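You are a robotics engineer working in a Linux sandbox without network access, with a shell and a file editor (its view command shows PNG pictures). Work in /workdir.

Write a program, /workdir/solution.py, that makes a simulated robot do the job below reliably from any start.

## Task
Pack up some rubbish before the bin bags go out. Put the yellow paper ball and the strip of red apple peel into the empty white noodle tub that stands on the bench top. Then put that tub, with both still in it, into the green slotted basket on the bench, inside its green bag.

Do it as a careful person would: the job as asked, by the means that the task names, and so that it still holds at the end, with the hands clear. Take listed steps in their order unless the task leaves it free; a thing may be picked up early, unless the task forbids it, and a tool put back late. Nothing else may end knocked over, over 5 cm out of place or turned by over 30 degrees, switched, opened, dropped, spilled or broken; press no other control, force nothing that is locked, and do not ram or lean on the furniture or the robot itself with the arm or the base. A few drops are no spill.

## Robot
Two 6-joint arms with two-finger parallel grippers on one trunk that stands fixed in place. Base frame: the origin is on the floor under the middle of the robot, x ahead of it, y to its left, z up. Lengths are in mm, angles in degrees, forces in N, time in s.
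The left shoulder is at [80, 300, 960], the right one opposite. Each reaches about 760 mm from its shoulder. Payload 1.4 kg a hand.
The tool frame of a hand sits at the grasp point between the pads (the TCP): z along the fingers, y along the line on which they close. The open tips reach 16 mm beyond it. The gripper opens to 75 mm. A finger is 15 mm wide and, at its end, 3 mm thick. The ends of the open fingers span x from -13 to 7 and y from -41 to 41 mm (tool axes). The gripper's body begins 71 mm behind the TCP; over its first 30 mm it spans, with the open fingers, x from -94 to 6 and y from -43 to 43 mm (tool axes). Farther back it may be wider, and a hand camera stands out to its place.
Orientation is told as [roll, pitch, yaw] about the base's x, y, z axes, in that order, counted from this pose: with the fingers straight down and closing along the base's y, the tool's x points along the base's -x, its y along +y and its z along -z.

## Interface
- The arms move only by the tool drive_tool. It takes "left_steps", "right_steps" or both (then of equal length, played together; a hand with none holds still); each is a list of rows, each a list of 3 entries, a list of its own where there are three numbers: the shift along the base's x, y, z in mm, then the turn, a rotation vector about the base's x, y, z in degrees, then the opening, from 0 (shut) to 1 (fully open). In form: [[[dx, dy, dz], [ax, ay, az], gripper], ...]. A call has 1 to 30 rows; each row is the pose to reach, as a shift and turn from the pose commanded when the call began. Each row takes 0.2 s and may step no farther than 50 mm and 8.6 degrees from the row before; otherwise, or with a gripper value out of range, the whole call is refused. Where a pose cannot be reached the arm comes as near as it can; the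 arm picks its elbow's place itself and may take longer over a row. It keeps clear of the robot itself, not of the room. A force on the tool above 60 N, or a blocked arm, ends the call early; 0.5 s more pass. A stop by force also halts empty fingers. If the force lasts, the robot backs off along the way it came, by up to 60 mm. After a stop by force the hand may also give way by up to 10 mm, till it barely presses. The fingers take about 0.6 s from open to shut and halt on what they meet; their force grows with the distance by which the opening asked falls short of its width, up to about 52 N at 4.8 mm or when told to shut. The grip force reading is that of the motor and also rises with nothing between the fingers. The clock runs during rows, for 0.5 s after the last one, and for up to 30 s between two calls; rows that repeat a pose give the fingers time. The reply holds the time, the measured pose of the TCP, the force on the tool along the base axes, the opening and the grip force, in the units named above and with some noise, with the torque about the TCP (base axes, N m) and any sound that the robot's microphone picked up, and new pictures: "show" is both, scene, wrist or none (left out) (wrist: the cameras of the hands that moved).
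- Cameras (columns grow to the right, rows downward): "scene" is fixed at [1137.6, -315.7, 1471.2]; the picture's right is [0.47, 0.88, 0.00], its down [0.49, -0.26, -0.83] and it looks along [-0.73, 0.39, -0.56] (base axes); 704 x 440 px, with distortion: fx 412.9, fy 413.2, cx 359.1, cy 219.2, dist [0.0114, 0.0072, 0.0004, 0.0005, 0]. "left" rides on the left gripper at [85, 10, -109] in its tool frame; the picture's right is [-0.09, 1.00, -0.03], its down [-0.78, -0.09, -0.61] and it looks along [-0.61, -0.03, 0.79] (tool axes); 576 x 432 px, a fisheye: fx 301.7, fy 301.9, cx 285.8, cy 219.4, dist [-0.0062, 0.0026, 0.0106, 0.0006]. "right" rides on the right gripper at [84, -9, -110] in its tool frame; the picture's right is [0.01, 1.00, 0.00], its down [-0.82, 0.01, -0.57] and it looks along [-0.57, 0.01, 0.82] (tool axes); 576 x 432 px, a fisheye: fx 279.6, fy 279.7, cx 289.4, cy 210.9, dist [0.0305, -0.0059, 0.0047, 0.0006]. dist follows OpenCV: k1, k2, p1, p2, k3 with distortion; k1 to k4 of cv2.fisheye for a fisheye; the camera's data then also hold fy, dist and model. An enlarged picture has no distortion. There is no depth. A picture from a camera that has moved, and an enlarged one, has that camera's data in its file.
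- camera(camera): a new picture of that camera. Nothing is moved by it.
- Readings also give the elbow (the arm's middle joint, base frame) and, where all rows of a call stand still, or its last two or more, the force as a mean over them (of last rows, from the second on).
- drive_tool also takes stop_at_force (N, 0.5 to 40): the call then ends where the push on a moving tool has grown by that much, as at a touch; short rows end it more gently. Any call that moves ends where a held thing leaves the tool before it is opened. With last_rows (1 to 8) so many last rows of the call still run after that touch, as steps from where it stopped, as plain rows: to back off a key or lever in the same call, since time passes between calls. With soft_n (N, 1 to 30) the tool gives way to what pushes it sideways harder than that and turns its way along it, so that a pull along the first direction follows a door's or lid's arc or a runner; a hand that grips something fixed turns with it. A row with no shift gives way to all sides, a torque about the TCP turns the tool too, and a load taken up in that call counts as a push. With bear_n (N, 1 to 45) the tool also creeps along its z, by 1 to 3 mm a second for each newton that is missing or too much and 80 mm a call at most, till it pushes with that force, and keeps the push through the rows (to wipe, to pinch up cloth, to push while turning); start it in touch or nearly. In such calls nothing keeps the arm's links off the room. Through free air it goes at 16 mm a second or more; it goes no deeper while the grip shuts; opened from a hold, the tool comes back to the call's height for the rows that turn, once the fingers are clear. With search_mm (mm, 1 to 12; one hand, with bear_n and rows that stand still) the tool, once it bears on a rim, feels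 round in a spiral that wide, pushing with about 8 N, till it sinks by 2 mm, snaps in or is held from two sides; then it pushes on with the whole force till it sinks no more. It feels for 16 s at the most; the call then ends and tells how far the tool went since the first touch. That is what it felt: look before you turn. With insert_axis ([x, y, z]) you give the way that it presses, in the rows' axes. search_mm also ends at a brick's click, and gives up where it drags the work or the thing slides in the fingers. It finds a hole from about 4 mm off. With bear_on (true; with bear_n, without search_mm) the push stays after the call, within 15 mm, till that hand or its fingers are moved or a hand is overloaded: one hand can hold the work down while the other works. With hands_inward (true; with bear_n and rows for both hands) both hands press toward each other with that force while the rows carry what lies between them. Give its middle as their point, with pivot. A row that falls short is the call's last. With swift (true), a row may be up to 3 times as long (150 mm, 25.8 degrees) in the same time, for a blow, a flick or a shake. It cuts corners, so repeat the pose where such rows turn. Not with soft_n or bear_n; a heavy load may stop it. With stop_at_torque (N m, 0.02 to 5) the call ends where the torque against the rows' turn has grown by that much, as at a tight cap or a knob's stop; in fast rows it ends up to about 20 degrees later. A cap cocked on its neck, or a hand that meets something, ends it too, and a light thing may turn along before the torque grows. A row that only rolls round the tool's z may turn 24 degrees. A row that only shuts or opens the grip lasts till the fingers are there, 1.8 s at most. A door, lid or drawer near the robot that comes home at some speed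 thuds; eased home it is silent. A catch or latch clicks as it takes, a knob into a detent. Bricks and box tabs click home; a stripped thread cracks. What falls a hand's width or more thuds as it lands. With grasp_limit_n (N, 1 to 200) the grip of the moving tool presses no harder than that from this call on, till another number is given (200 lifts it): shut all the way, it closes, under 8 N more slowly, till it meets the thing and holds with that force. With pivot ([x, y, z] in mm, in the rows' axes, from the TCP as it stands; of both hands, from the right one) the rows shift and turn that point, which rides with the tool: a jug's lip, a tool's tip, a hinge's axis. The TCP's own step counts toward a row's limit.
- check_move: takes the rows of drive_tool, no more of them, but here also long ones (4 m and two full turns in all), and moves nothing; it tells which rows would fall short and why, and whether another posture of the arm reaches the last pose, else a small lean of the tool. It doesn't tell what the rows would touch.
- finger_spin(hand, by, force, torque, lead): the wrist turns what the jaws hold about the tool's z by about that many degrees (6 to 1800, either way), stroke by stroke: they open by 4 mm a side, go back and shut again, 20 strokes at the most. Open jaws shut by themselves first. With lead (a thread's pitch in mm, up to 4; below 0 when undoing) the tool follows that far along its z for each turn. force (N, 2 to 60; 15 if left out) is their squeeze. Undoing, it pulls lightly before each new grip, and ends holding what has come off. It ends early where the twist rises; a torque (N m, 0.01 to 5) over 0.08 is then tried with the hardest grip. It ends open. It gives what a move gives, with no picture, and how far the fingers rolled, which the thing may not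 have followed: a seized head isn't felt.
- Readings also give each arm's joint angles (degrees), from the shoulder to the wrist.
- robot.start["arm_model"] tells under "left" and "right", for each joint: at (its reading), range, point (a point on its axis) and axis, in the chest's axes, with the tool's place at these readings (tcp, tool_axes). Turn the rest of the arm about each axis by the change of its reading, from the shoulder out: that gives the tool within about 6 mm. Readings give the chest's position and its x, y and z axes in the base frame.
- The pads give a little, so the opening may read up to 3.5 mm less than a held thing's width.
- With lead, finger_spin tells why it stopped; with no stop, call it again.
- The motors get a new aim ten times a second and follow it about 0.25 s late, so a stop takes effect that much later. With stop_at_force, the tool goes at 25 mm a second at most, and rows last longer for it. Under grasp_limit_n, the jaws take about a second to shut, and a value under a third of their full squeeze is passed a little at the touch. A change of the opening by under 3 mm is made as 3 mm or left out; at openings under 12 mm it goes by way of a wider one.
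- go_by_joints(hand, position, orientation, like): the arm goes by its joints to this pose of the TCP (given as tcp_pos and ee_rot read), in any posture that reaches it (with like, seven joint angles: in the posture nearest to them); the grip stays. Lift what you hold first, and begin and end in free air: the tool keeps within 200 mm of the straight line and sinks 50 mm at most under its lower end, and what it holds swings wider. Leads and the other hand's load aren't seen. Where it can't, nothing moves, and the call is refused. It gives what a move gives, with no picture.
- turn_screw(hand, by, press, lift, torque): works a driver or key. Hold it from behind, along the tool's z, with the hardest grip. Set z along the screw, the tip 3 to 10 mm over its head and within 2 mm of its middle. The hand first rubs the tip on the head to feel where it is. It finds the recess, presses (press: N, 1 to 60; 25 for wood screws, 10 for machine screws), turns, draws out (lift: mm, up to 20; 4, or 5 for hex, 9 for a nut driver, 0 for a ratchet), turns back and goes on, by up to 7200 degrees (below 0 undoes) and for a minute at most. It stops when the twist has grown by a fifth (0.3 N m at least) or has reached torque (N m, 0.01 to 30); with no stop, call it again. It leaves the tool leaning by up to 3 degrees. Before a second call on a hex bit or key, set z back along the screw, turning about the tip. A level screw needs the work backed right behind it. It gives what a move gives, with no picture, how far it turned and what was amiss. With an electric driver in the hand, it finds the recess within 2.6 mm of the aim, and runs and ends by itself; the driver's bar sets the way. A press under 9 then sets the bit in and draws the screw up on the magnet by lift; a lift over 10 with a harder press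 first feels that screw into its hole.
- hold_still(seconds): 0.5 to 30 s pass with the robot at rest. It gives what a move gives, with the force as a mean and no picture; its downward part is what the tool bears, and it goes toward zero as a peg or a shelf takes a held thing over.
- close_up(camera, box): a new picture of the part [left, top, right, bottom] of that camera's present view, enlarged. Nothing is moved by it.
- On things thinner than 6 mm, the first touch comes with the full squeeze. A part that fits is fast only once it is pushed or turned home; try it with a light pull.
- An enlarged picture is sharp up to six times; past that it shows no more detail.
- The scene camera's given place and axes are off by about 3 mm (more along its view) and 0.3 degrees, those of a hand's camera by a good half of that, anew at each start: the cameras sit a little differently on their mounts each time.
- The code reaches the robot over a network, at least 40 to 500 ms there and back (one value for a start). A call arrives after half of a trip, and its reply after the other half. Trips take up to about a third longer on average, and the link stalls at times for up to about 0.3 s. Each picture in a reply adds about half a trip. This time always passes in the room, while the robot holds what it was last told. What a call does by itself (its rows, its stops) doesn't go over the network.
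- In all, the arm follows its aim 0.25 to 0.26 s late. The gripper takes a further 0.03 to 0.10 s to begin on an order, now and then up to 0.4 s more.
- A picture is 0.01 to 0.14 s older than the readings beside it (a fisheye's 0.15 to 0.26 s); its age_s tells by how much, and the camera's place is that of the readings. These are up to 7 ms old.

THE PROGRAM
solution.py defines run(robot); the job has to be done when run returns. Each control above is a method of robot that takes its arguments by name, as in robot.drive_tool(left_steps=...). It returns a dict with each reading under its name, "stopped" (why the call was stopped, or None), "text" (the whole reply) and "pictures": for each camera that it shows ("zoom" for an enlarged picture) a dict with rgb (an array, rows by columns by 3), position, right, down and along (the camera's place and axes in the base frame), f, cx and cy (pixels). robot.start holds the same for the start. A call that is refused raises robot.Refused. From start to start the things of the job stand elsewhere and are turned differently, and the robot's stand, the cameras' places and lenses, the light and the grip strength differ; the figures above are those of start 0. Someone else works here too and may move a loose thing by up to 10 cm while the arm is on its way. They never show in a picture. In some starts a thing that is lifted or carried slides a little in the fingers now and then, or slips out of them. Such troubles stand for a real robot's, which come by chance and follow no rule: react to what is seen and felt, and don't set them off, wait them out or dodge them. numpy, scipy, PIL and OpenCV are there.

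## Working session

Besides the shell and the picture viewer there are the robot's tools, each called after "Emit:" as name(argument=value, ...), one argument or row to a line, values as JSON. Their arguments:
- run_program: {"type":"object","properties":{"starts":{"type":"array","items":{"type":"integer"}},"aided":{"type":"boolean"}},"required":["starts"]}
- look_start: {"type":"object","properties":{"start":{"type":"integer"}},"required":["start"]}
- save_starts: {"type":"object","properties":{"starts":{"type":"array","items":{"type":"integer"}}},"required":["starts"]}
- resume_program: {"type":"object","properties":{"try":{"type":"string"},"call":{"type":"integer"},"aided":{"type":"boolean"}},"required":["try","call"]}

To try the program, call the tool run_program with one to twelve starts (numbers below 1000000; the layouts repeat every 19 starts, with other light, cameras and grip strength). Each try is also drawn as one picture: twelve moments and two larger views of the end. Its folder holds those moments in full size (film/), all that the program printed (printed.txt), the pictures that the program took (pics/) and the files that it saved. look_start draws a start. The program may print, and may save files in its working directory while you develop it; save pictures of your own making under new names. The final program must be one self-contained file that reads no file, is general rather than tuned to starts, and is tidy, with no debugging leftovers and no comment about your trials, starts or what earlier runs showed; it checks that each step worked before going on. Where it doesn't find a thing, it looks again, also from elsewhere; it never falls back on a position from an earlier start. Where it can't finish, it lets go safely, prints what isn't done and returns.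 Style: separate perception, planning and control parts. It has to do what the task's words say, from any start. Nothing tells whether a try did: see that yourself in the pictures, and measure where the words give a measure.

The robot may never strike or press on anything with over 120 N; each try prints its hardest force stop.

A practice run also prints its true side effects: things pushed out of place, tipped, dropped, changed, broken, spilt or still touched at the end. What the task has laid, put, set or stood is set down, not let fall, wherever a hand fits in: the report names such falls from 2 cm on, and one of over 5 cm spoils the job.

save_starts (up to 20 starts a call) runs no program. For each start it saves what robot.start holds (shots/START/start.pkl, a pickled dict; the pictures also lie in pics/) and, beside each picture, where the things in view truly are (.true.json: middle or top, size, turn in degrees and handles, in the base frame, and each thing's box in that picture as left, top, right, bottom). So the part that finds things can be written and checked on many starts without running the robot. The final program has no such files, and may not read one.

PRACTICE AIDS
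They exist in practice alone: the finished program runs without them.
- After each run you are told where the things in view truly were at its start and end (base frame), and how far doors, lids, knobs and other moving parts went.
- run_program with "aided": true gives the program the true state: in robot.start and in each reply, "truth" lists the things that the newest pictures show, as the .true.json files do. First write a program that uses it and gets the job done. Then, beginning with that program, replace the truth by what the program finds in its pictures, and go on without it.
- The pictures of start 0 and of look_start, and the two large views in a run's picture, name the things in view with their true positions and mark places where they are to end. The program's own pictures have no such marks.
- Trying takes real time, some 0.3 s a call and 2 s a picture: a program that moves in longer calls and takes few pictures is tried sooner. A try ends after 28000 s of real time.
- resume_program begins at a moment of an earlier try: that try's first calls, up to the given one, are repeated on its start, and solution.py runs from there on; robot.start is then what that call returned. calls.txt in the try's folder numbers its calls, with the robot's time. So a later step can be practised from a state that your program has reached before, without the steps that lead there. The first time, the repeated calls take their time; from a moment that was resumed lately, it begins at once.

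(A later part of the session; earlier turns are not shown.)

```bash
cd /workdir && sed -n 1,520p solution.py
```

```text
"""Put the yellow paper ball and the apple peel into the noodle tub, then the tub into the green basket.

Lengths are in mm and angles in degrees, in the robot's base frame unless a name says otherwise.
"""
from dataclasses import dataclass, replace

import cv2
import numpy as np
from scipy import ndimage
from scipy.spatial.transform import Rotation


@dataclass(frozen=True)
class Vessel:
    """An open, truncated cone."""
    foot: float
    rim: float
    height: float

    def radius_at(self, z):
        return self.foot + (self.rim - self.foot) * np.clip(z / self.height, 0, 1)


TUB = Vessel(foot=51.5, rim=61.2, height=85.0)
BASKET = Vessel(foot=72.0, rim=103.5, height=210.0)
BASKET_INSIDE = Vessel(foot=68.0, rim=94.0, height=210.0)
BASKET_WITH_BAG = Vessel(foot=85.0, rim=128.0, height=232.0)
BALL_RADIUS = 28.0
BALL_MIDDLE = 24.0
PEEL_MIDDLE = 7.0
UP = np.array([0.0, 0.0, 1.0])


def unit(v):
    return v / np.linalg.norm(v, axis=-1, keepdims=True)


def turn(axes, *angles):
    """Rotation matrices from fixed-axis Euler angles, which may be arrays."""
    total = np.eye(3)
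    for axis, angle in zip(axes, angles):
        cross = np.cross(np.eye(3), np.eye(3)["xyz".index(axis)])
        angle = np.radians(angle)[..., None, None]
        total = (np.eye(3) + np.sin(angle) * cross + (1 - np.cos(angle)) * (cross @ cross)) @ total
    return total


def turn_by(vector):
    return Rotation.from_rotvec(np.array(vector, float), degrees=True).as_matrix()


def turn_between(start, end):
    """Rotation vector, in base axes, that takes one orientation to the other."""
    return Rotation.from_matrix(end @ np.swapaxes(start, -1, -2)).as_rotvec(degrees=True)


def levelling(axis):
    """The least rotation that sets an axis upright."""
    normal = np.cross(axis, UP)
    size = np.linalg.norm(normal)
    return turn_by(normal * np.degrees(np.arctan2(size, axis[2])) / max(size, 1e-9))


def ring(radius, z, count):
    angle = np.linspace(0, 2 * np.pi, count, endpoint=False)
    return np.c_[radius * np.cos(angle), radius * np.sin(angle), np.full(count, float(z))]


TUB_MIDDLE = TUB.height / 2 * UP
TUB_POINTS = np.vstack([ring(TUB.foot, 0, 16), ring(TUB.rim, TUB.height, 16)])


def strung(corners, step=14.0):
    """Points along a polyline."""
    corners = np.array(corners, float)
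    parts = [np.linspace(a, b, int(np.linalg.norm(b - a) / step) + 1, endpoint=False)
             for a, b in zip(corners, corners[1:])]
    return np.vstack(parts + [corners[-1:]])


def excess(value):
    return np.maximum(value, 0.0)


def best_of(cost, bounds, rounds, crowd=150):
    """Minimise by differential evolution. The cost takes a row for each variable and a column for each candidate."""
    random = np.random.default_rng(0)
    low, high = np.array(bounds, float).T
    x = random.uniform(low, high, (crowd, len(low)))
    x[0] = (low + high) / 2
    value = cost(x.T)
    for done in np.arange(rounds) / rounds:
        leaders = x[random.choice(np.argsort(value)[:max(3, int(crowd * 0.5 * (1 - done) ** 2))], crowd)]
        stride = random.uniform(0.4, 0.9, (crowd, 1))
        trial = x + stride * (leaders - x + x[random.permutation(crowd)] - x[random.permutation(crowd)])
        trial = np.clip(np.where(random.random(x.shape) < 0.9, trial, x), low, high)
        tried = cost(trial.T)
        better = tried < value
        x[better], value[better] = trial[better], tried[better]
    return x[value.argmin()], value.min()


def around(centre, span):
    return list(zip(np.subtract(centre, span), np.add(centre, span)))


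def grid(centre, span, step):
    """Points on a level square about the centre."""
    ticks = np.arange(-span, span + step / 2, step)
    return centre + np.array([(x, y, 0.0) for x in ticks for y in ticks])


@dataclass
class Pose:
    """A frame, or a stack of frames: origin p, and axes as the columns of R."""
    p: np.ndarray
    R: np.ndarray

    def place(self, points):
        """Points of this frame, given as rows, in the outer frame."""
        return self.p[..., None, :] + np.asarray(points, float) @ np.swapaxes(self.R, -1, -2)

    def point(self, point):
        return self.p + self.R @ np.asarray(point, float)

    def local(self, points):
        return (points - self.p) @ self.R

    def times(self, other):
        return Pose(self.point(other.p), self.R @ other.R)

    def inverse(self):
        return Pose(-self.p @ self.R, self.R.T)

    def shifted(self, shift):
        return Pose(self.p + shift, self.R)

    def toward(self, other, part):
        return Pose(self.p + part * (other.p - self.p), turn_by(part * turn_between(self.R, other.R)) @ self.R)


# ---------------------------------------------------------------------------------------------
# Perception
# ---------------------------------------------------------------------------------------------

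class View:
    """One picture with its camera's geometry."""

    def __init__(self, picture):
        self.rgb = np.asarray(picture["rgb"])
        self.pose = Pose(np.array(picture["position"], float),
                         np.column_stack([picture["right"], picture["down"], picture["along"]]).astype(float))
        self.focal = np.array([picture["f"], picture.get("fy", picture["f"])], float)
        self.centre = np.array([picture["cx"], picture["cy"]], float)
        self.fisheye = picture.get("model") == "fisheye"
        self.dist = np.array(picture.get("dist", np.zeros(5)), float)
        self.size = np.array(self.rgb.shape[1::-1])

    def project(self, points):
        d = self.pose.local(np.asarray(points, float))
        if self.fisheye:
            off = np.maximum(np.hypot(d[..., :1], d[..., 1:2]), 1e-9)
            angle = np.arctan2(off, d[..., 2:])
            square = np.minimum(angle, 1.3) ** 2
            flat = d[..., :2] / off * angle * (1 + square * np.polyval(self.dist[3::-1], square))
        else:
            flat = d[..., :2] / np.maximum(d[..., 2:], 1e-3)
            k1, k2, p1, p2, k3 = self.dist
            square = np.minimum((flat ** 2).sum(-1, keepdims=True), 2.0)
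            skew = 2 * np.clip(flat @ [p2, p1], -0.1, 0.1)[..., None]
            flat = flat * (np.polyval([k3, k2, k1, 1], square) + skew) + square * [p2, p1]
        return flat * self.focal + self.centre

    def rays(self, pixels):
        flat = (np.asarray(pixels, float) - self.centre) / self.focal
        if self.fisheye:
            seen = np.maximum(np.linalg.norm(flat, axis=-1, keepdims=True), 1e-9)
            angle = seen
            for _ in range(6):
                angle = seen / (1 + angle ** 2 * np.polyval(self.dist[3::-1], angle ** 2))
            d = np.concatenate([flat / seen * np.sin(angle), np.cos(angle)], -1)
        else:
            plain = cv2.undistortPoints(flat.reshape(-1, 1, 2), np.eye(3), self.dist).reshape(flat.shape)
            d = np.concatenate([plain, np.ones_like(plain[..., :1])], -1)
        return unit(d @ self.pose.R.T)

    def at_height(self, pixels, z):
        """Where the pixels' rays meet a level plane; far away for rays that miss it."""
        rays = self.rays(pixels)
        return self.pose.p + rays * (z - self.pose.p[2]) / np.minimum(rays[..., 2:], -1e-3)

    def shows(self, pixels, margin=2):
        return ((pixels >= margin) & (pixels <= self.size - 1 - margin)).all(-1)

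    def pixels_per_mm(self, point):
        d = self.pose.local(point)
        return self.focal[0] / (np.linalg.norm(d) if self.fisheye else max(d[2], 1.0))

    def sample(self, layer, pixels):
        """The layer's values at the pixels; zero outside the picture."""
        column, row = np.moveaxis(np.rint(np.clip(pixels, 0, self.size - 1)).astype(int), -1, 0)
        return layer[row, column] * self.shows(pixels)

    def log_colour(self, blur):
        return np.log(cv2.GaussianBlur(self.rgb.astype(np.float32), (0, 0), blur) + 4)


class Tint:
    """Hue, colour strength and lightness against the bench's own colour, which takes out the camera's cast.

    Red has a hue of about 15 degrees, orange 55, yellow 85 and the bag's green 115.
    """

    def __init__(self, view, on_bench, span=130):
        colour, self.scale = view.log_colour(0.8), view.pixels_per_mm(on_bench)
        pixels = view.project(grid(on_bench, span, span / 20))
        column, row = np.rint(pixels[view.shows(pixels)]).astype(int).T
        near = colour[row, column] if len(row) > 50 else colour[::8, ::8].reshape(-1, 3)
        plain = np.ptp(near, axis=1) <= max(0.36, np.percentile(np.ptp(near, axis=1), 15))
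        near = near[plain]
        colour -= np.median(near[near[:, 1] >= np.percentile(near[:, 1], 85) - 0.35], axis=0)
        self.chroma = (colour[..., 0] - colour[..., 1]) + 1j * (colour[..., 1] - colour[..., 2])
        self.hue, self.strength, self.lightness = np.angle(self.chroma, deg=True), abs(self.chroma), colour[..., 1]

    def mask(self, hues, strength):
        return (self.hue > hues[0]) & (self.hue < hues[1]) & (self.strength > strength)

    def crests(self, hues, width):
        """Pixels with a good part of the strongest such colour about them: this keeps blur from widening a thing."""
        strength = self.strength * self.mask(hues, 0)
        return strength > 0.35 * cv2.dilate(strength, np.ones((int(width * self.scale) | 1,) * 2))


class Edges:
    """Edge directions as doubled-angle complex numbers, so that only edges along an outline add up."""

    def __init__(self, view, grain):
        self.view = view
        colour = view.log_colour(grain)
        grey = colour.mean(-1)
        layers = (grey, 1.2 * (colour[..., 0] - grey), 1.2 * (colour[..., 2] - grey))
        slopes = [(cv2.Sobel(a, cv2.CV_32F, 1, 0) + 1j * cv2.Sobel(a, cv2.CV_32F, 0, 1)) * grain / 8 for a in layers]
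        self.field = sum(s * s for s in slopes) / (sum(abs(s) ** 2 for s in slopes) + 0.022 ** 2)

    def spread(self, pixels):
        """The field, widened so that an outline that is some pixels off still scores."""
        def blurred(sigma):
            return cv2.GaussianBlur(self.field.real, (0, 0), sigma) + 1j * cv2.GaussianBlur(self.field.imag, (0, 0), sigma)

        return blurred(pixels) - 0.6 * blurred(3 * pixels + 2)

    def score(self, layer, points, tangents):
        pixels = self.view.project(points)
        along = (self.view.project(points + tangents) - pixels) @ [1, 1j]
        return -(self.view.sample(layer, pixels) * np.conj(along / (abs(along) + 1e-9)) ** 2).real


RIM_POINTS, FOOT_POINTS = 44, 12


def outline(vessel, feet, axes, eye, side_heights):
    """Points and tangents of what a vessel shows to an eye: its rim, its two flanks and the front of its foot.

    From straight above only the rim shows; the other tangents are then zero.
    """
    to_eye = eye - feet
    rise = (to_eye * axes).sum(-1, keepdims=True)
    front = to_eye - rise * axes
    distance = np.linalg.norm(front, axis=-1, keepdims=True) + 1e-6
    front, flare = front / distance, (vessel.rim - vessel.foot) / vessel.height
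    front, across, axes = front[:, None], np.cross(axes, front)[:, None], np.broadcast_to(axes, feet.shape)[:, None]
    flank = np.arccos(np.clip((vessel.foot + flare * rise) / distance, -1, 1))
    heights = np.r_[np.full(RIM_POINTS, vessel.height), np.zeros(FOOT_POINTS), side_heights, side_heights]
    angles = np.hstack([np.linspace(-np.pi, np.pi, RIM_POINTS, endpoint=False) + 0 * flank,
                        np.linspace(-0.9, 0.9, FOOT_POINTS) * flank,
                        np.repeat([-1, 1], len(side_heights)) * flank])[..., None]
    outward = np.cos(angles) * front + np.sin(angles) * across
    points = feet[:, None] + outward * vessel.radius_at(heights)[:, None] + axes * heights[:, None]
    tangents = np.cos(angles) * across - np.sin(angles) * front
    flanks = slice(RIM_POINTS + FOOT_POINTS, None)
    tangents[:, flanks] = axes + flare * outward[:, flanks]
    tangents[flank[:, 0] < 0.4, RIM_POINTS:] = 0
    return points, tangents


@dataclass
class SeenTub:
    foot: np.ndarray
    axis: np.ndarray
    share: float

    @property
    def sure(self):
        return self.share > 0.5

    def foot_on(self, bench, view):
        """The foot's place if the tub stands on a bench of known height."""
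        return view.at_height(view.project(self.foot + 60 * self.axis), bench + 60) - 60 * UP


class TubFinder:
    """Fits the tub's outline to a picture's edges. A fit counts if enough of that outline is seen."""

    def __init__(self, view, near):
        self.view, scale = view, view.pixels_per_mm(near + TUB.height * UP)
        self.edges = Edges(view, max(0.8, 0.7 * scale))
        self.rough, self.middling, self.fine = (self.edges.spread(max(0.5, mm * scale)) for mm in (2.5, 1.2, 0.4))

    def outline(self, feet, axes):
        return outline(TUB, feet, axes, self.view.pose.p, np.linspace(10, 80, 7))

    def scores(self, layer, feet, axes):
        return self.edges.score(layer, *self.outline(feet, axes))

    def polish(self, foot, axis, slack):
        """Refine a rough place. The tub's known size gives its distance; slack bounds its lean."""
        rim = foot + axis * TUB.height
        sight, sideways = rim - self.view.pose.p, unit(np.cross(axis, [1, 0.1, 0]))
        across = unit(np.cross(sight, sideways + axis))
        shifts = np.array([10 * across, 10 * unit(np.cross(sight, across)), 0.04 * sight + 5 * unit(sight)])
        leans = np.radians(slack) * np.array([sideways, np.cross(axis, sideways)])

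        def placed(x):
            axes = unit(axis + x[3:].T @ leans)
            return rim + x[:3].T @ shifts - axes * TUB.height, axes

        x = np.zeros(5)
        for layer, span in ((self.middling, 1), (self.fine, 0.3)):
            x, value = best_of(lambda x: -self.scores(layer, *placed(x)).mean(-1), around(x, span), 25, 60)
        foot, axis = placed(x)
        points, tangents = self.outline(foot[None], axis[None])
        seen = self.edges.score(self.edges.field, points, tangents) > 0.25
        return value, SeenTub(foot, axis, seen.sum() / tangents.any(-1).sum())

    def best_among(self, feet, axes, slack):
        axes = np.broadcast_to(axes, feet.shape)
        rims, fits = feet + axes * TUB.height, []
        rating = np.concatenate([self.scores(self.rough, feet[i:i + 3000], axes[i:i + 3000]).mean(-1)
                                 for i in range(0, len(feet), 3000)])
        for _ in range(3):
            best = rating.argmax()
            fits.append(self.polish(feet[best], axes[best], slack))
            rating[np.linalg.norm(rims - rims[best], axis=1) + np.linalg.norm(feet - feet[best], axis=1) < 30] = -1
        return min(fits, key=lambda fit: fit[0])[1]

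    def standing(self, near, span, slack=0.0):
        heights = (-14, 0, 14) if slack else (0,)
        return self.best_among(np.vstack([grid(near + dz * UP, span, 4) for dz in heights]), UP, slack)

    def held(self, tool, tub_in_tool):
        """The tub in the fingers, where it may have swung or slid."""
        swings = np.meshgrid(np.arange(-8, 9, 4), np.arange(-40, 41, 4), np.arange(-15, 16, 3))
        R = tool.R @ turn("xyz", *swings).reshape(-1, 3, 3)
        slides = (-8, -2, 4, 10, 16)
        feet = np.vstack([tool.point([0, 0, slide]) + R @ tub_in_tool.p for slide in slides])
        return self.best_among(feet, np.tile(R @ tub_in_tool.R[:, 2], (len(slides), 1)), 5)


def find_tub(view, near):
    """Roughly the foot of the tub that stands on the bench about a place; None if there is none."""
    seen = TubFinder(view, near).standing(near, 180, 4)
    return seen.foot_on(near[2], view) if seen.share > 0.65 and abs(seen.foot[2] - near[2]) < 50 else None


BAG_SHAPE = np.vstack([ring(radius, z, 32) for z, radius in ((105, 88), (135, 104), (165, 114), (195, 116), (218, 106))])


def find_bag(view, near, span):
    """Roughly the foot of the basket, from the silhouette of its bright green bag; None if there is none."""
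    scale = view.pixels_per_mm(near + 150 * UP)
    green = closed(Tint(view, near, 220).mask((100, 125), 0.42), 9 * scale)
    green = cv2.GaussianBlur(green.astype(np.float32), (0, 0), 3 * scale)
    feet = grid(near, span, 12)
    filled = view.sample(green, view.project(feet[:, None] + BAG_SHAPE[::3])).mean(-1)
    if filled.max() < 0.5:
        return None
    foot = feet[filled.argmax()]
    for reach in (48, 9):
        hull = cv2.convexHull(view.project(foot + BAG_SHAPE).astype(np.float32), returnPoints=False).ravel()
        border = strung(BAG_SHAPE[np.r_[hull, hull[0]]], 10)
        outward = unit(border - 165 * UP) * 7
        feet = grid(foot, reach, reach / 12)[:, None]
        contrast = (view.sample(green, view.project(feet + border - outward))
                    - view.sample(green, view.project(feet + border + outward)))
        foot = feet[contrast.mean(-1).argmax(), 0]
    return foot


def fit_basket(view, rough):
    """The basket's foot from its own edges: the flanks, the foot, and the rim that shows through the bag."""
    scale = view.pixels_per_mm(rough + 150 * UP)
    edges = Edges(view, max(0.8, 0.7 * scale))
    layer, feet, heights = edges.spread(max(0.6, 1.0 * scale)), grid(rough, 20, 1), np.linspace(12, 80, 8)
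    outer = edges.score(layer, *outline(Vessel(69, BASKET.rim, 206), feet, UP, view.pose.p, heights))
    inner = edges.score(layer, *outline(Vessel(69, BASKET_INSIDE.rim, 208), feet, UP, view.pose.p, heights))
    rating = np.c_[outer, inner[:, :RIM_POINTS]].mean(-1) - 1e-4 * ((feet - rough) ** 2).sum(-1)
    return feet[rating.argmax()]


def disc(pixels):
    return cv2.getStructuringElement(cv2.MORPH_ELLIPSE, (int(pixels) | 1,) * 2)


def closed(mask, pixels):
    return cv2.morphologyEx(mask.astype(np.uint8), cv2.MORPH_CLOSE, disc(pixels))


def opened(mask, pixels):
    return cv2.morphologyEx(mask.astype(np.uint8), cv2.MORPH_OPEN, disc(pixels))


@dataclass
class Patch:
    """A coloured patch of a picture, taken as a thing at a known height."""
    eye: np.ndarray
    middle: np.ndarray
    heading: float
    length: float
    breadth: float
    hue: float
    strength: float
    lightness: float
    alone: float
    unevenness: float
    doubt: float = 0.0

    @property
    def ray(self):
        return unit(self.middle - self.eye)

    def misses(self, point):
        return np.linalg.norm(np.cross(self.ray, point - self.eye))


def patches(view, tint, mask, near, span):
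    """The mask's patches within the span about a place, at that place's height."""
    scale = view.pixels_per_mm(near)
    labels, _ = ndimage.label(ndimage.binary_fill_holes(closed(mask, 4 * scale)))
    ground = ((tint.strength < 0.14) | tint.mask((100, 130), 0)) & (tint.lightness > -0.8)
    for number, box in enumerate(ndimage.find_objects(labels), 1):
        pixels = np.argwhere(labels[box] == number)[:, ::-1] + [box[1].start, box[0].start]
        if len(pixels) < max(8, 25 * scale ** 2):
            continue
        middle = view.at_height(pixels.mean(0), near[2])
        if np.linalg.norm(middle - near) > span:
            continue
        facing = view.rays(pixels) * np.linalg.norm(middle - view.pose.p)
        breadth, length = 4 * np.sqrt(excess(np.linalg.eigvalsh(np.cov(facing.T))[1:]))
        along = np.linalg.eigh(np.cov(view.at_height(pixels, near[2])[:, :2].T))[1][:, 1]
        column, row = pixels[mask[pixels[:, 1], pixels[:, 0]]].T
        chroma = tint.chroma[row, column].mean()
        heading = np.degrees(np.arctan2(along[1], along[0]))
        close_by = view.project(middle + (ring(1, 0, 40) * [length / 2 + 12, breadth / 2 + 12, 0]) @ turn("z", heading).T)
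        yield Patch(view.pose.p, middle, heading, length, breadth,
                    np.angle(chroma, deg=True), abs(chroma), np.median(tint.lightness[row, column]),
                    view.sample(ground, view.project(middle + ring(48, 0, 24))).mean(),
                    view.sample(tint.lightness, close_by).std())


def outside(value, low, high, unit_size):
    return (max(low - value, value - high, 0.0) / unit_size) ** 2


class Ball:
    name, middle_height, apparent_size = "the yellow paper ball", BALL_MIDDLE, 49.5
    opening, held_widths = 75.0, (22, 68)

    @staticmethod
    def masks(tint):
        return [tint.mask((64, 104), 0.2), tint.mask((72, 98), 0.28)]

    @staticmethod
    def doubt(p):
        return (outside(p.hue, 76, 95, 3) + outside(p.strength, 0.3, 0.75, 0.08) + outside(p.length, 48, 62, 6)
                + outside(p.breadth, 42, 56, 7) + outside(p.alone, 0.6, 1, 0.3))

    @staticmethod
    def moved(before, after):
        return np.linalg.norm(after.middle - before.middle) > 35

    @staticmethod
    def load(tool, patch):
        """Spheres, in the tool frame, that stand for it once the fingers have closed on it."""
        return np.r_[tool.local(patch.middle) * [1, 0, 1], BALL_RADIUS][None]


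class Peel:
    name, middle_height, apparent_size = "the apple peel", PEEL_MIDDLE, None
    opening, held_widths, widest = 38.0, (1.5, 34), 16.0

    @staticmethod
    def masks(tint):
        warm = tint.crests((-25, 88), 16)
        return [warm & (tint.strength > least) for least in (0.12, 0.24, 0.4)] + [tint.mask((-25, 40), 0.24)]

    @staticmethod
    def doubt(p):
        """Red side up it is dark and strong. Cream side up or on edge it is faint, and counts on plain bench only."""
        red = (outside(p.hue, 0, 44, 5) + outside(p.lightness, -2.0, -0.6, 0.15) + outside(p.strength, 0.4, 2, 0.06)
               + outside(p.breadth, 5, 12.5, 1.2) + outside(p.alone, 0.55, 1, 0.2) + outside(p.unevenness, 0, 0.25, 0.12))
        faint = (outside(p.hue, 10, 82, 4) + outside(p.lightness, -0.9, 0.2, 0.15) + outside(p.strength, 0, 0.36, 0.04)
                 + outside(p.breadth, 3.5, 12, 1) + outside(p.alone, 0.9, 1, 0.12) + outside(p.unevenness, 0, 0.1, 0.06))
        return min(red, 2 + faint) + outside(p.length, 27, 48, 4)

    @staticmethod
    def moved(before, after):
        return Ball.moved(before, after) or abs((after.heading - before.heading + 90) % 180 - 90) > 25

    @staticmethod
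    def load(tool, patch):
        along = unit(np.cross(tool.R[:, 1], UP))
        return np.c_[tool.local(patch.middle + np.outer([-19, 0, 19], along)) * [1, 0, 1], np.full(3, 7.0)]


class TubWall:
    name, held_widths = "the tub", (1.0, 14)


LITTER = (Ball, Peel)
```

Emit:
run_program(
  starts=[809993,66468,197211,142874,464850,585977,308939,476008,678965,128870,716550,312376],
)

```text
start 809993: the program ran to its end; ended at 152 s after 82 calls; force stops 0; side effects: none; picture: runs/042_start809993/film.png
truly, at the start (base frame, mm): paper ball middle [627.0, 28.0, 790.0], turned -177.0 degrees; noodle tub middle [406.0, 191.0, 809.0], turned -147.0 degrees; apple peel middle [468.0, -16.0, 772.0], turned 168.0 degrees; waste basket middle [529.0, 376.0, 872.0], turned 46.0 degrees; green basket's bag middle [528.0, 376.0, 905.0]; green basket's bag drawstring middle [529.0, 385.0, 907.0]; black bin's bag middle [335.0, 601.0, 912.0]; black waste bin middle [333.0, 605.0, 886.0], turned 46.0 degrees; black bin's bag drawstring middle [336.0, 604.0, 935.0]; outer folded bag strip middle [689.0, 224.0, 778.0], its own corners [[572.0, 189.0, 767.0], [659.0, 106.0, 767.0], [733.0, 184.0, 767.0], [646.0, 267.0, 767.0]], 37% lying open; bin bag roll middle [703.0, 239.0, 785.0], turned -44.0 degrees; inner folded bag strip middle [702.0, 239.0, 783.0], its own corners [[647.0, 267.0, 767.0], [733.0, 184.0, 767.0], [748.0, 199.0, 768.0], [661.0, 282.0, 768.0]], 15% lying open
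truly, at the end (base frame, mm): paper ball middle [514.0, 371.0, 820.0], turned -140.0 degrees; noodle tub middle [529.0, 382.0, 834.0], turned -125.0 degrees; apple peel middle [497.0, 388.0, 794.0], turned -127.0 degrees; waste basket middle [529.0, 380.0, 872.0], turned 47.0 degrees; green basket's bag drawstring middle [530.0, 386.0, 915.0]; green basket's bag middle [528.0, 380.0, 890.0]; black bin's bag drawstring middle [336.0, 604.0, 935.0]; black bin's bag middle [335.0, 601.0, 912.0]; black waste bin middle [333.0, 605.0, 886.0], turned 46.0 degrees
truly, parts that move: spray bottle trigger turns from 0 (shut) to 20 (open) degrees: -0 at the start, -0 to -0 on the way, -0 at the end
Done.

start 66468: the program ran to its end; ended at 216 s after 125 calls; force stops 0; side effects: none; picture: runs/042_start66468/film.png
truly, at the start (base frame, mm): paper ball middle [670.0, -171.0, 791.0], turned 0.0 degrees; noodle tub middle [494.0, 68.0, 810.0], turned 87.0 degrees; apple peel middle [612.0, -99.0, 772.0], turned -32.0 degrees; waste basket middle [585.0, 315.0, 872.0], turned 43.0 degrees; black bin's bag middle [403.0, 550.0, 912.0]; black waste bin middle [400.0, 555.0, 887.0], turned 43.0 degrees; black bin's bag drawstring middle [403.0, 553.0, 936.0]; green basket's bag middle [584.0, 316.0, 906.0]; green basket's bag drawstring middle [585.0, 325.0, 908.0]
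truly, at the end (base frame, mm): paper ball middle [573.0, 314.0, 820.0], turned 43.0 degrees; noodle tub middle [584.0, 314.0, 834.0], turned 124.0 degrees; apple peel middle [594.0, 326.0, 791.0], turned 132.0 degrees; waste basket middle [585.0, 317.0, 872.0], turned 44.0 degrees; black bin's bag drawstring middle [403.0, 553.0, 936.0]; black bin's bag middle [403.0, 550.0, 912.0]; green basket's bag drawstring middle [580.0, 321.0, 919.0]; black waste bin middle [400.0, 555.0, 887.0], turned 43.0 degrees; green basket's bag middle [581.0, 318.0, 891.0]
truly, parts that move: spray bottle trigger turns from 0 (shut) to 20 (open) degrees: -0 at the start, -0 to -0 on the way, -0 at the end
Setback: the yellow paper ball stayed in the fingers.
Done.

start 197211: the program ran to its end; ended at 176 s after 87 calls; force stops 0; side effects: none; picture: runs/042_start197211/film.png
truly, at the start (base frame, mm): paper ball middle [515.0, -164.0, 778.0], turned -72.0 degrees; noodle tub middle [487.0, 6.0, 797.0], turned 137.0 degrees; apple peel middle [500.0, -230.0, 760.0], turned 98.0 degrees; waste basket middle [526.0, 230.0, 860.0], turned 48.0 degrees; black bin's bag middle [326.0, 450.0, 899.0]; black waste bin middle [324.0, 455.0, 874.0], turned 48.0 degrees; black bin's bag drawstring middle [327.0, 453.0, 923.0]; green basket's bag middle [524.0, 230.0, 893.0]; green basket's bag drawstring middle [525.0, 239.0, 896.0]; waste basket middle [606.0, 495.0, 860.0], turned 48.0 degrees; outer folded bag strip middle [689.0, 82.0, 766.0], its own corners [[573.0, 44.0, 755.0], [661.0, -37.0, 755.0], [734.0, 42.0, 755.0], [645.0, 123.0, 755.0]], 37% lying open; bin bag roll middle [702.0, 97.0, 773.0], turned -42.0 degrees; inner folded bag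 strip middle [702.0, 96.0, 771.0], its own corners [[645.0, 124.0, 755.0], [734.0, 43.0, 755.0], [749.0, 58.0, 756.0], [660.0, 139.0, 756.0]], 15% lying open; paper ball middle [773.0, -79.0, 777.0], turned -20.0 degrees
truly, at the end (base frame, mm): paper ball middle [501.0, 228.0, 810.0], turned -47.0 degrees; noodle tub middle [528.0, 227.0, 827.0], turned -171.0 degrees; apple peel middle [535.0, 234.0, 787.0], turned -96.0 degrees; waste basket middle [526.0, 230.0, 860.0], turned 47.0 degrees; black bin's bag drawstring middle [327.0, 453.0, 923.0]; black bin's bag middle [326.0, 450.0, 899.0]; black waste bin middle [324.0, 455.0, 874.0], turned 48.0 degrees; green basket's bag drawstring middle [521.0, 229.0, 910.0]; green basket's bag middle [521.0, 230.0, 878.0]
truly, parts that move: spray bottle trigger turns from 0 (shut) to 20 (open) degrees: -0 at the start, -0 to -0 on the way, -0 at the end
Setback: the right arm was stopped in row 6 (right hand): the held thing left the tool; the commanded pose is now the measured one.
Done.

start 142874: the program ran to its end; ended at 143 s after 80 calls; force stops 0; side effects: none; picture: runs/042_start142874/film.png
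truly, at the start (base frame, mm): paper ball middle [543.0, 4.0, 792.0], turned -53.0 degrees; noodle tub middle [386.0, 90.0, 810.0], turned 131.0 degrees; apple peel middle [491.0, -142.0, 773.0], turned 52.0 degrees; waste basket middle [426.0, 361.0, 873.0], turned 51.0 degrees; outer folded bag strip middle [597.0, 222.0, 780.0], its own corners [[483.0, 178.0, 768.0], [576.0, 102.0, 768.0], [644.0, 185.0, 768.0], [551.0, 261.0, 768.0]], 37% lying open; bin bag roll middle [610.0, 237.0, 787.0], turned -39.0 degrees; inner folded bag strip middle [609.0, 237.0, 784.0], its own corners [[551.0, 261.0, 768.0], [644.0, 185.0, 768.0], [658.0, 202.0, 769.0], [565.0, 278.0, 769.0]], 15% lying open; green basket's bag middle [424.0, 361.0, 906.0]; green basket's bag drawstring middle [425.0, 370.0, 908.0]; paper ball middle [690.0, 66.0, 790.0], turned -17.0 degrees; sponge middle [688.0, 327.0, 784.0]; orange peel middle [741.0, 172.0, 774.0], turned 40.0 degrees; spray bottle middle [659.0, 491.0, 903.0], turned -139.0 degrees; paper cup middle [823.0, 282.0, 824.0], turned 71.0 degrees; spray bottle trigger middle [687.0, 515.0, 993.0], turned to -0.0 degrees (shut 0.0, open 20.0); water bottle middle [837.0, 447.0, 874.0], turned 91.0 degrees
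truly, at the end (base frame, mm): paper ball middle [403.0, 355.0, 816.0], turned 92.0 degrees; noodle tub middle [423.0, 360.0, 832.0], turned -176.0 degrees; apple peel middle [450.0, 360.0, 794.0], turned 98.0 degrees; waste basket middle [426.0, 359.0, 873.0], turned 51.0 degrees; green basket's bag drawstring middle [425.0, 371.0, 915.0]; green basket's bag middle [425.0, 360.0, 892.0]; black bin's bag drawstring middle [216.0, 573.0, 937.0]; black bin's bag middle [215.0, 570.0, 913.0]; black waste bin middle [212.0, 574.0, 888.0], turned 51.0 degrees
truly, parts that move: spray bottle trigger turns from 0 (shut) to 20 (open) degrees: -0 at the start, -0 to -0 on the way, -0 at the end
Done.

start 464850: the program ran to its end; ended at 147 s after 84 calls; force stops 0; side effects: none; picture: runs/042_start464850/film.png
truly, at the start (base frame, mm): paper ball middle [623.0, -141.0, 778.0], turned -20.0 degrees; noodle tub middle [413.0, 76.0, 797.0], turned 2.0 degrees; apple peel middle [550.0, -194.0, 760.0], turned -41.0 degrees; waste basket middle [516.0, 285.0, 859.0], turned 47.0 degrees; green basket's bag middle [515.0, 286.0, 893.0]; black bin's bag middle [319.0, 507.0, 900.0]; green basket's bag drawstring middle [516.0, 294.0, 895.0]; black waste bin middle [316.0, 512.0, 874.0], turned 47.0 degrees; black bin's bag drawstring middle [320.0, 510.0, 923.0]; waste basket middle [599.0, 550.0, 859.0], turned 47.0 degrees; outer folded bag strip middle [678.0, 136.0, 766.0], its own corners [[562.0, 99.0, 754.0], [650.0, 18.0, 754.0], [723.0, 96.0, 755.0], [635.0, 178.0, 755.0]], 37% lying open; bin bag roll middle [692.0, 151.0, 773.0], turned -43.0 degrees; inner folded bag strip middle [692.0, 151.0, 771.0], its own corners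 [[636.0, 178.0, 755.0], [723.0, 97.0, 755.0], [738.0, 112.0, 755.0], [650.0, 194.0, 755.0]], 15% lying open
truly, at the end (base frame, mm): paper ball middle [508.0, 286.0, 817.0], turned 64.0 degrees; noodle tub middle [523.0, 278.0, 836.0], turned 30.0 degrees; apple peel middle [532.0, 297.0, 790.0], turned 157.0 degrees; waste basket middle [517.0, 285.0, 859.0], turned 47.0 degrees; black bin's bag drawstring middle [320.0, 510.0, 923.0]; black bin's bag middle [319.0, 507.0, 900.0]; green basket's bag drawstring middle [514.0, 283.0, 908.0]; black waste bin middle [316.0, 512.0, 874.0], turned 47.0 degrees; green basket's bag middle [512.0, 285.0, 880.0]
truly, parts that move: spray bottle trigger turns from 0 (shut) to 20 (open) degrees: -0 at the start, -0 to -0 on the way, -0 at the end
Done.

start 585977: the program ran to its end; ended at 166 s after 98 calls; force stops 0; side effects: none; picture: runs/042_start585977/film.png
truly, at the start (base frame, mm): paper ball middle [635.0, -83.0, 783.0], turned -6.0 degrees; noodle tub middle [444.0, 82.0, 802.0], turned 122.0 degrees; apple peel middle [557.0, -191.0, 764.0], turned 60.0 degrees; waste basket middle [519.0, 284.0, 864.0], turned 45.0 degrees; green basket's bag middle [517.0, 284.0, 898.0]; green basket's bag drawstring middle [519.0, 293.0, 900.0]; black bin's bag middle [328.0, 512.0, 904.0]; black waste bin middle [325.0, 516.0, 879.0], turned 45.0 degrees; black bin's bag drawstring middle [329.0, 514.0, 928.0]; waste basket middle [609.0, 546.0, 864.0], turned 45.0 degrees; outer folded bag strip middle [676.0, 130.0, 771.0], its own corners [[559.0, 97.0, 759.0], [644.0, 12.0, 759.0], [719.0, 89.0, 760.0], [634.0, 173.0, 760.0]], 37% lying open; bin bag roll middle [690.0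, 144.0, 778.0], turned -45.0 degrees; inner folded bag strip middle [690.0, 144.0, 775.0], its own corners [[635.0, 173.0, 760.0], [720.0, 89.0, 760.0], [735.0, 104.0, 760.0], [650.0, 188.0, 760.0]], 15% lying open
truly, at the end (base frame, mm): paper ball middle [498.0, 280.0, 818.0], turned 74.0 degrees; noodle tub middle [520.0, 284.0, 832.0], turned 150.0 degrees; apple peel middle [528.0, 294.0, 792.0], turned 73.0 degrees; waste basket middle [518.0, 287.0, 864.0], turned 46.0 degrees; black bin's bag drawstring middle [329.0, 514.0, 928.0]; black bin's bag middle [328.0, 512.0, 904.0]; green basket's bag drawstring middle [516.0, 287.0, 913.0]; black waste bin middle [325.0, 516.0, 879.0], turned 45.0 degrees; green basket's bag middle [514.0, 286.0, 883.0]
truly, parts that move: spray bottle trigger turns from 0 (shut) to 20 (open) degrees: -0 at the start, -0 to -0 on the way, -0 at the end
Done.

start 308939: the program ran to its end; ended at 154 s after 82 calls; force stops 0; side effects: none; picture: runs/042_start308939/film.png
truly, at the start (base frame, mm): paper ball middle [535.0, -186.0, 791.0], turned -68.0 degrees; noodle tub middle [432.0, 22.0, 809.0], turned -159.0 degrees; apple peel middle [526.0, -59.0, 772.0], turned -151.0 degrees; waste basket middle [512.0, 254.0, 872.0], turned 43.0 degrees; black bin's bag middle [333.0, 491.0, 912.0]; black waste bin middle [330.0, 495.0, 887.0], turned 43.0 degrees; black bin's bag drawstring middle [333.0, 494.0, 935.0]; green basket's bag middle [510.0, 255.0, 905.0]; green basket's bag drawstring middle [513.0, 263.0, 906.0]; waste basket middle [615.0, 511.0, 872.0], turned 43.0 degrees; paper ball middle [731.0, -75.0, 788.0], turned -25.0 degrees; outer folded bag strip middle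 [661.0, 92.0, 779.0], its own corners [[543.0, 65.0, 767.0], [624.0, -24.0, 767.0], [703.0, 49.0, 767.0], [621.0, 137.0, 767.0]], 37% lying open; bin bag roll middle [676.0, 106.0, 786.0], turned -47.0 degrees; inner folded bag strip middle [676.0, 106.0, 783.0], its own corners [[622.0, 138.0, 767.0], [703.0, 49.0, 767.0], [719.0, 64.0, 768.0], [638.0, 152.0, 768.0]], 15% lying open; spray bottle middle [740.0, 378.0, 902.0], turned -147.0 degrees
truly, at the end (base frame, mm): paper ball middle [491.0, 250.0, 832.0], turned 80.0 degrees; noodle tub middle [513.0, 255.0, 846.0], turned -117.0 degrees; apple peel middle [519.0, 246.0, 812.0], turned -78.0 degrees; waste basket middle [511.0, 255.0, 872.0], turned 43.0 degrees; black bin's bag drawstring middle [333.0, 494.0, 935.0]; black bin's bag middle [333.0, 491.0, 912.0]; green basket's bag drawstring middle [511.0, 261.0, 915.0]; black waste bin middle [330.0, 495.0, 887.0], turned 43.0 degrees; green basket's bag middle [509.0, 256.0, 891.0]
truly, parts that move: spray bottle trigger turns from 0 (shut) to 20 (open) degrees: -0 at the start, -0 to -0 on the way, -0 at the end
Done.

start 476008: the program ran to its end; ended at 157 s after 99 calls; force stops 0; side effects: none; picture: runs/042_start476008/film.png
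truly, at the start (base frame, mm): paper ball middle [624.0, -26.0, 790.0], turned -125.0 degrees; noodle tub middle [447.0, 133.0, 809.0], turned -178.0 degrees; apple peel middle [462.0, -55.0, 772.0], turned -40.0 degrees; waste basket middle [550.0, 353.0, 872.0], turned 42.0 degrees; green basket's bag middle [548.0, 354.0, 905.0]; green basket's bag drawstring middle [550.0, 362.0, 908.0]; black bin's bag middle [372.0, 591.0, 912.0]; black waste bin middle [370.0, 596.0, 886.0], turned 42.0 degrees; black bin's bag drawstring middle [373.0, 594.0, 935.0]; outer folded bag strip middle [698.0, 191.0, 778.0], its own corners [[580.0, 164.0, 767.0], [660.0, 75.0, 767.0], [739.0, 147.0, 767.0], [659.0, 236.0, 767.0]], 37% lying open; bin bag roll middle [713.0, 204.0, 785.0], turned -48.0 degrees; inner folded bag strip middle [713.0, 204.0, 783.0], its own corners [[659.0, 236.0, 767.0], [740.0, 147.0, 767.0], [756.0, 162.0, 767.0], [675.0, 251.0, 767.0]], 15% lying open
truly, at the end (base frame, mm): paper ball middle [534.0, 354.0, 816.0], turned -72.0 degrees; noodle tub middle [544.0, 356.0, 830.0], turned -149.0 degrees; apple peel middle [505.0, 363.0, 797.0], turned 72.0 degrees; waste basket middle [549.0, 355.0, 872.0], turned 42.0 degrees; green basket's bag drawstring middle [546.0, 366.0, 913.0]; black bin's bag drawstring middle [373.0, 594.0, 935.0]; green basket's bag middle [547.0, 356.0, 892.0]; black bin's bag middle [372.0, 591.0, 912.0]; black waste bin middle [370.0, 596.0, 886.0], turned 42.0 degrees
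truly, parts that move: spray bottle trigger turns from 0 (shut) to 20 (open) degrees: -0 at the start, -0 to -0 on the way, -0 at the end
Done.

start 678965: the program ran to its end; ended at 154 s after 82 calls; force stops 0; side effects: none; picture: runs/042_start678965/film.png
truly, at the start (base frame, mm): paper ball middle [667.0, -192.0, 784.0], turned -10.0 degrees; noodle tub middle [466.0, 57.0, 803.0], turned -34.0 degrees; apple peel middle [570.0, -241.0, 766.0], turned -175.0 degrees; waste basket middle [543.0, 267.0, 865.0], turned 39.0 degrees; black bin's bag middle [379.0, 515.0, 905.0]; black waste bin middle [376.0, 520.0, 880.0], turned 39.0 degrees; black bin's bag drawstring middle [380.0, 518.0, 929.0]; green basket's bag middle [541.0, 268.0, 899.0]; green basket's bag drawstring middle [544.0, 276.0, 901.0]; waste basket middle [661.0, 518.0, 865.0], turned 39.0 degrees; paper ball middle [742.0, -74.0, 781.0], turned -29.0 degrees; outer folded bag strip middle [682.0, 97.0, 772.0], its own corners [[562.0, 77.0, 760.0], [638.0, -16.0, 760.0], [721.0, 51.0, 761.0], [645.0, 144.0, 761.0]], 37% lying open; bin bag roll middle [698.0, 110.0, 779.0], turned -51.0 degrees; inner folded bag strip middle [698.0, 110.0, 776.0], its own corners [[646.0, 145.0, 760.0], [721.0, 52.0, 761.0], [738.0, 65.0, 761.0], [662.0, 158.0, 761.0]], 15% lying open
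truly, at the end (base frame, mm): paper ball middle [522.0, 256.0, 824.0], turned 50.0 degrees; noodle tub middle [541.0, 266.0, 836.0], turned -2.0 degrees; apple peel middle [522.0, 281.0, 794.0], turned -155.0 degrees; waste basket middle [543.0, 267.0, 865.0], turned 39.0 degrees; black bin's bag drawstring middle [380.0, 518.0, 929.0]; black bin's bag middle [379.0, 515.0, 905.0]; green basket's bag drawstring middle [541.0, 275.0, 910.0]; black waste bin middle [376.0, 520.0, 880.0], turned 39.0 degrees; green basket's bag middle [540.0, 269.0, 884.0]
truly, parts that move: spray bottle trigger turns from 0 (shut) to 20 (open) degrees: -0 at the start, -0 to -0 on the way, -0 at the end
Done.

start 128870: the program ran to its end; ended at 207 s after 125 calls; force stops 0; side effects: none; picture: runs/042_start128870/film.png
truly, at the start (base frame, mm): paper ball middle [646.0, -160.0, 791.0], turned -127.0 degrees; noodle tub middle [407.0, 55.0, 810.0], turned -142.0 degrees; apple peel middle [422.0, -84.0, 773.0], turned -147.0 degrees; waste basket middle [471.0, 264.0, 873.0], turned 42.0 degrees; black bin's bag drawstring middle [293.0, 504.0, 936.0]; black bin's bag middle [292.0, 501.0, 913.0]; black waste bin middle [290.0, 506.0, 887.0], turned 42.0 degrees; noodle tub middle [291.0, 498.0, 816.0], turned 83.0 degrees; greasy napkin middle [291.0, 497.0, 807.0], turned 167.0 degrees; green basket's bag drawstring middle [471.0, 273.0, 909.0]; green basket's bag middle [469.0, 265.0, 906.0]; waste basket middle [574.0, 521.0, 873.0], turned 42.0 degrees; paper ball middle [690.0, -65.0, 789.0], turned -25.0 degrees; fresh bag drawstring middle [-27.0, 727.0, 780.0]
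truly, at the end (base frame, mm): paper ball middle [452.0, 267.0, 821.0], turned 118.0 degrees; noodle tub middle [468.0, 267.0, 839.0], turned -99.0 degrees; apple peel middle [468.0, 280.0, 799.0], turned -38.0 degrees; waste basket middle [470.0, 265.0, 873.0], turned 43.0 degrees; black bin's bag drawstring middle [293.0, 504.0, 936.0]; green basket's bag drawstring middle [470.0, 275.0, 917.0]; black bin's bag middle [292.0, 501.0, 912.0]; green basket's bag middle [468.0, 266.0, 892.0]; black waste bin middle [290.0, 506.0, 887.0], turned 42.0 degrees; waste basket middle [574.0, 521.0, 873.0], turned 42.0 degrees
truly, parts that move: spray bottle trigger turns from 0 (shut) to 20 (open) degrees: -0 at the start, -0 to -0 on the way, -0 at the end
Setback: the right arm was stopped in row 7 (right hand): the held thing left the tool; the commanded pose is now the measured one.
Setback: the right arm was stopped in row 4 (right hand): the held thing left the tool; the commanded pose is now the measured one.
Done.

start 716550: the program ran to its end; ended at 151 s after 84 calls; force stops 0; side effects: none; picture: runs/042_start716550/film.png
truly, at the start (base frame, mm): paper ball middle [523.0, -118.0, 787.0], turned -93.0 degrees; noodle tub middle [428.0, 19.0, 806.0], turned -148.0 degrees; apple peel middle [553.0, -202.0, 768.0], turned -54.0 degrees; waste basket middle [532.0, 303.0, 868.0], turned 40.0 degrees; green basket's bag middle [530.0, 304.0, 902.0]; green basket's bag drawstring middle [533.0, 312.0, 904.0]; black bin's bag middle [365.0, 549.0, 908.0]; black waste bin middle [363.0, 553.0, 883.0], turned 40.0 degrees; black bin's bag drawstring middle [366.0, 551.0, 932.0]; noodle tub middle [364.0, 545.0, 812.0],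 turned 80.0 degrees; greasy napkin middle [364.0, 544.0, 803.0], turned 164.0 degrees; outer folded bag strip middle [673.0, 135.0, 775.0], its own corners [[553.0, 113.0, 763.0], [630.0, 21.0, 763.0], [712.0, 89.0, 764.0], [636.0, 181.0, 764.0]], 37% lying open; bin bag roll middle [689.0, 147.0, 782.0], turned -50.0 degrees; inner folded bag strip middle [689.0, 147.0, 779.0], its own corners [[636.0, 182.0, 763.0], [713.0, 89.0, 764.0], [730.0, 103.0, 764.0], [653.0, 195.0, 764.0]], 15% lying open; waste basket middle [647.0, 555.0, 868.0], turned 40.0 degrees; paper ball middle [735.0, -36.0, 783.0], turned -28.0 degrees
truly, at the end (base frame, mm): paper ball middle [520.0, 300.0, 828.0], turned -126.0 degrees; noodle tub middle [527.0, 310.0, 841.0], turned -110.0 degrees; apple peel middle [493.0, 308.0, 806.0], turned 74.0 degrees; waste basket middle [530.0, 308.0, 868.0], turned 40.0 degrees; black bin's bag drawstring middle [366.0, 551.0, 932.0]; green basket's bag drawstring middle [531.0, 316.0, 911.0]; black bin's bag middle [365.0, 549.0, 908.0]; green basket's bag middle [528.0, 309.0, 887.0]; black waste bin middle [363.0, 553.0, 883.0], turned 40.0 degrees; noodle tub middle [364.0, 545.0, 812.0], turned 80.0 degrees; greasy napkin middle [364.0, 544.0, 803.0], turned 164.0 degrees
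truly, parts that move: spray bottle trigger turns from 0 (shut) to 20 (open) degrees: -0 at the start, -0 to -0 on the way, -0 at the end
Done.

start 312376: the program ran to its end; ended at 190 s after 95 calls; force stops 0; side effects: none; picture: runs/042_start312376/film.png
truly, at the start (base frame, mm): paper ball middle [644.0, -186.0, 776.0], turned 74.0 degrees; noodle tub middle [466.0, -79.0, 795.0], turned 40.0 degrees; apple peel middle [517.0, -205.0, 757.0], turned -115.0 degrees; waste basket middle [512.0, 257.0, 857.0], turned 40.0 degrees; black bin's bag middle [343.0, 502.0, 897.0]; black waste bin middle [340.0, 506.0, 872.0], turned 40.0 degrees; black bin's bag drawstring middle [344.0, 504.0, 921.0]; green basket's bag middle [510.0, 258.0, 891.0]; green basket's bag drawstring middle [513.0, 266.0, 893.0]; waste basket middle [625.0, 510.0, 857.0], turned 40.0 degrees; paper ball middle [718.0, -80.0, 776.0], turned -27.0 degrees; outer folded bag strip middle [654.0, 90.0, 764.0], its own corners [[535.0, 67.0, 752.0], [612.0, -24.0, 752.0], [694.0, 45.0, 753.0], [616.0, 136.0, 753.0]], 37% lying open; bin bag roll middle [670.0, 103.0, 771.0], turned -50.0 degrees; inner folded bag strip middle [670.0, 103.0, 768.0], its own corners [[617.0, 137.0, 753.0], [694.0, 45.0, 753.0], [711.0, 59.0, 753.0], [633.0, 150.0, 753.0]], 15% lying open
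truly, at the end (base frame, mm): paper ball middle [493.0, 246.0, 801.0], turned 89.0 degrees; noodle tub middle [511.0, 253.0, 816.0], turned 93.0 degrees; apple peel middle [527.0, 269.0, 784.0], turned -45.0 degrees; waste basket middle [510.0, 253.0, 857.0], turned 40.0 degrees; black bin's bag drawstring middle [344.0, 504.0, 921.0]; black bin's bag middle [343.0, 502.0, 897.0]; green basket's bag drawstring middle [510.0, 265.0, 898.0]; black waste bin middle [340.0, 506.0, 872.0], turned 40.0 degrees; green basket's bag middle [509.0, 254.0, 877.0]; noodle tub middle [342.0, 498.0, 801.0], turned 80.0 degrees
truly, parts that move: spray bottle trigger turns from 0 (shut) to 20 (open) degrees: -0 at the start, -0 to -0 on the way, -0 at the end
Done.
```

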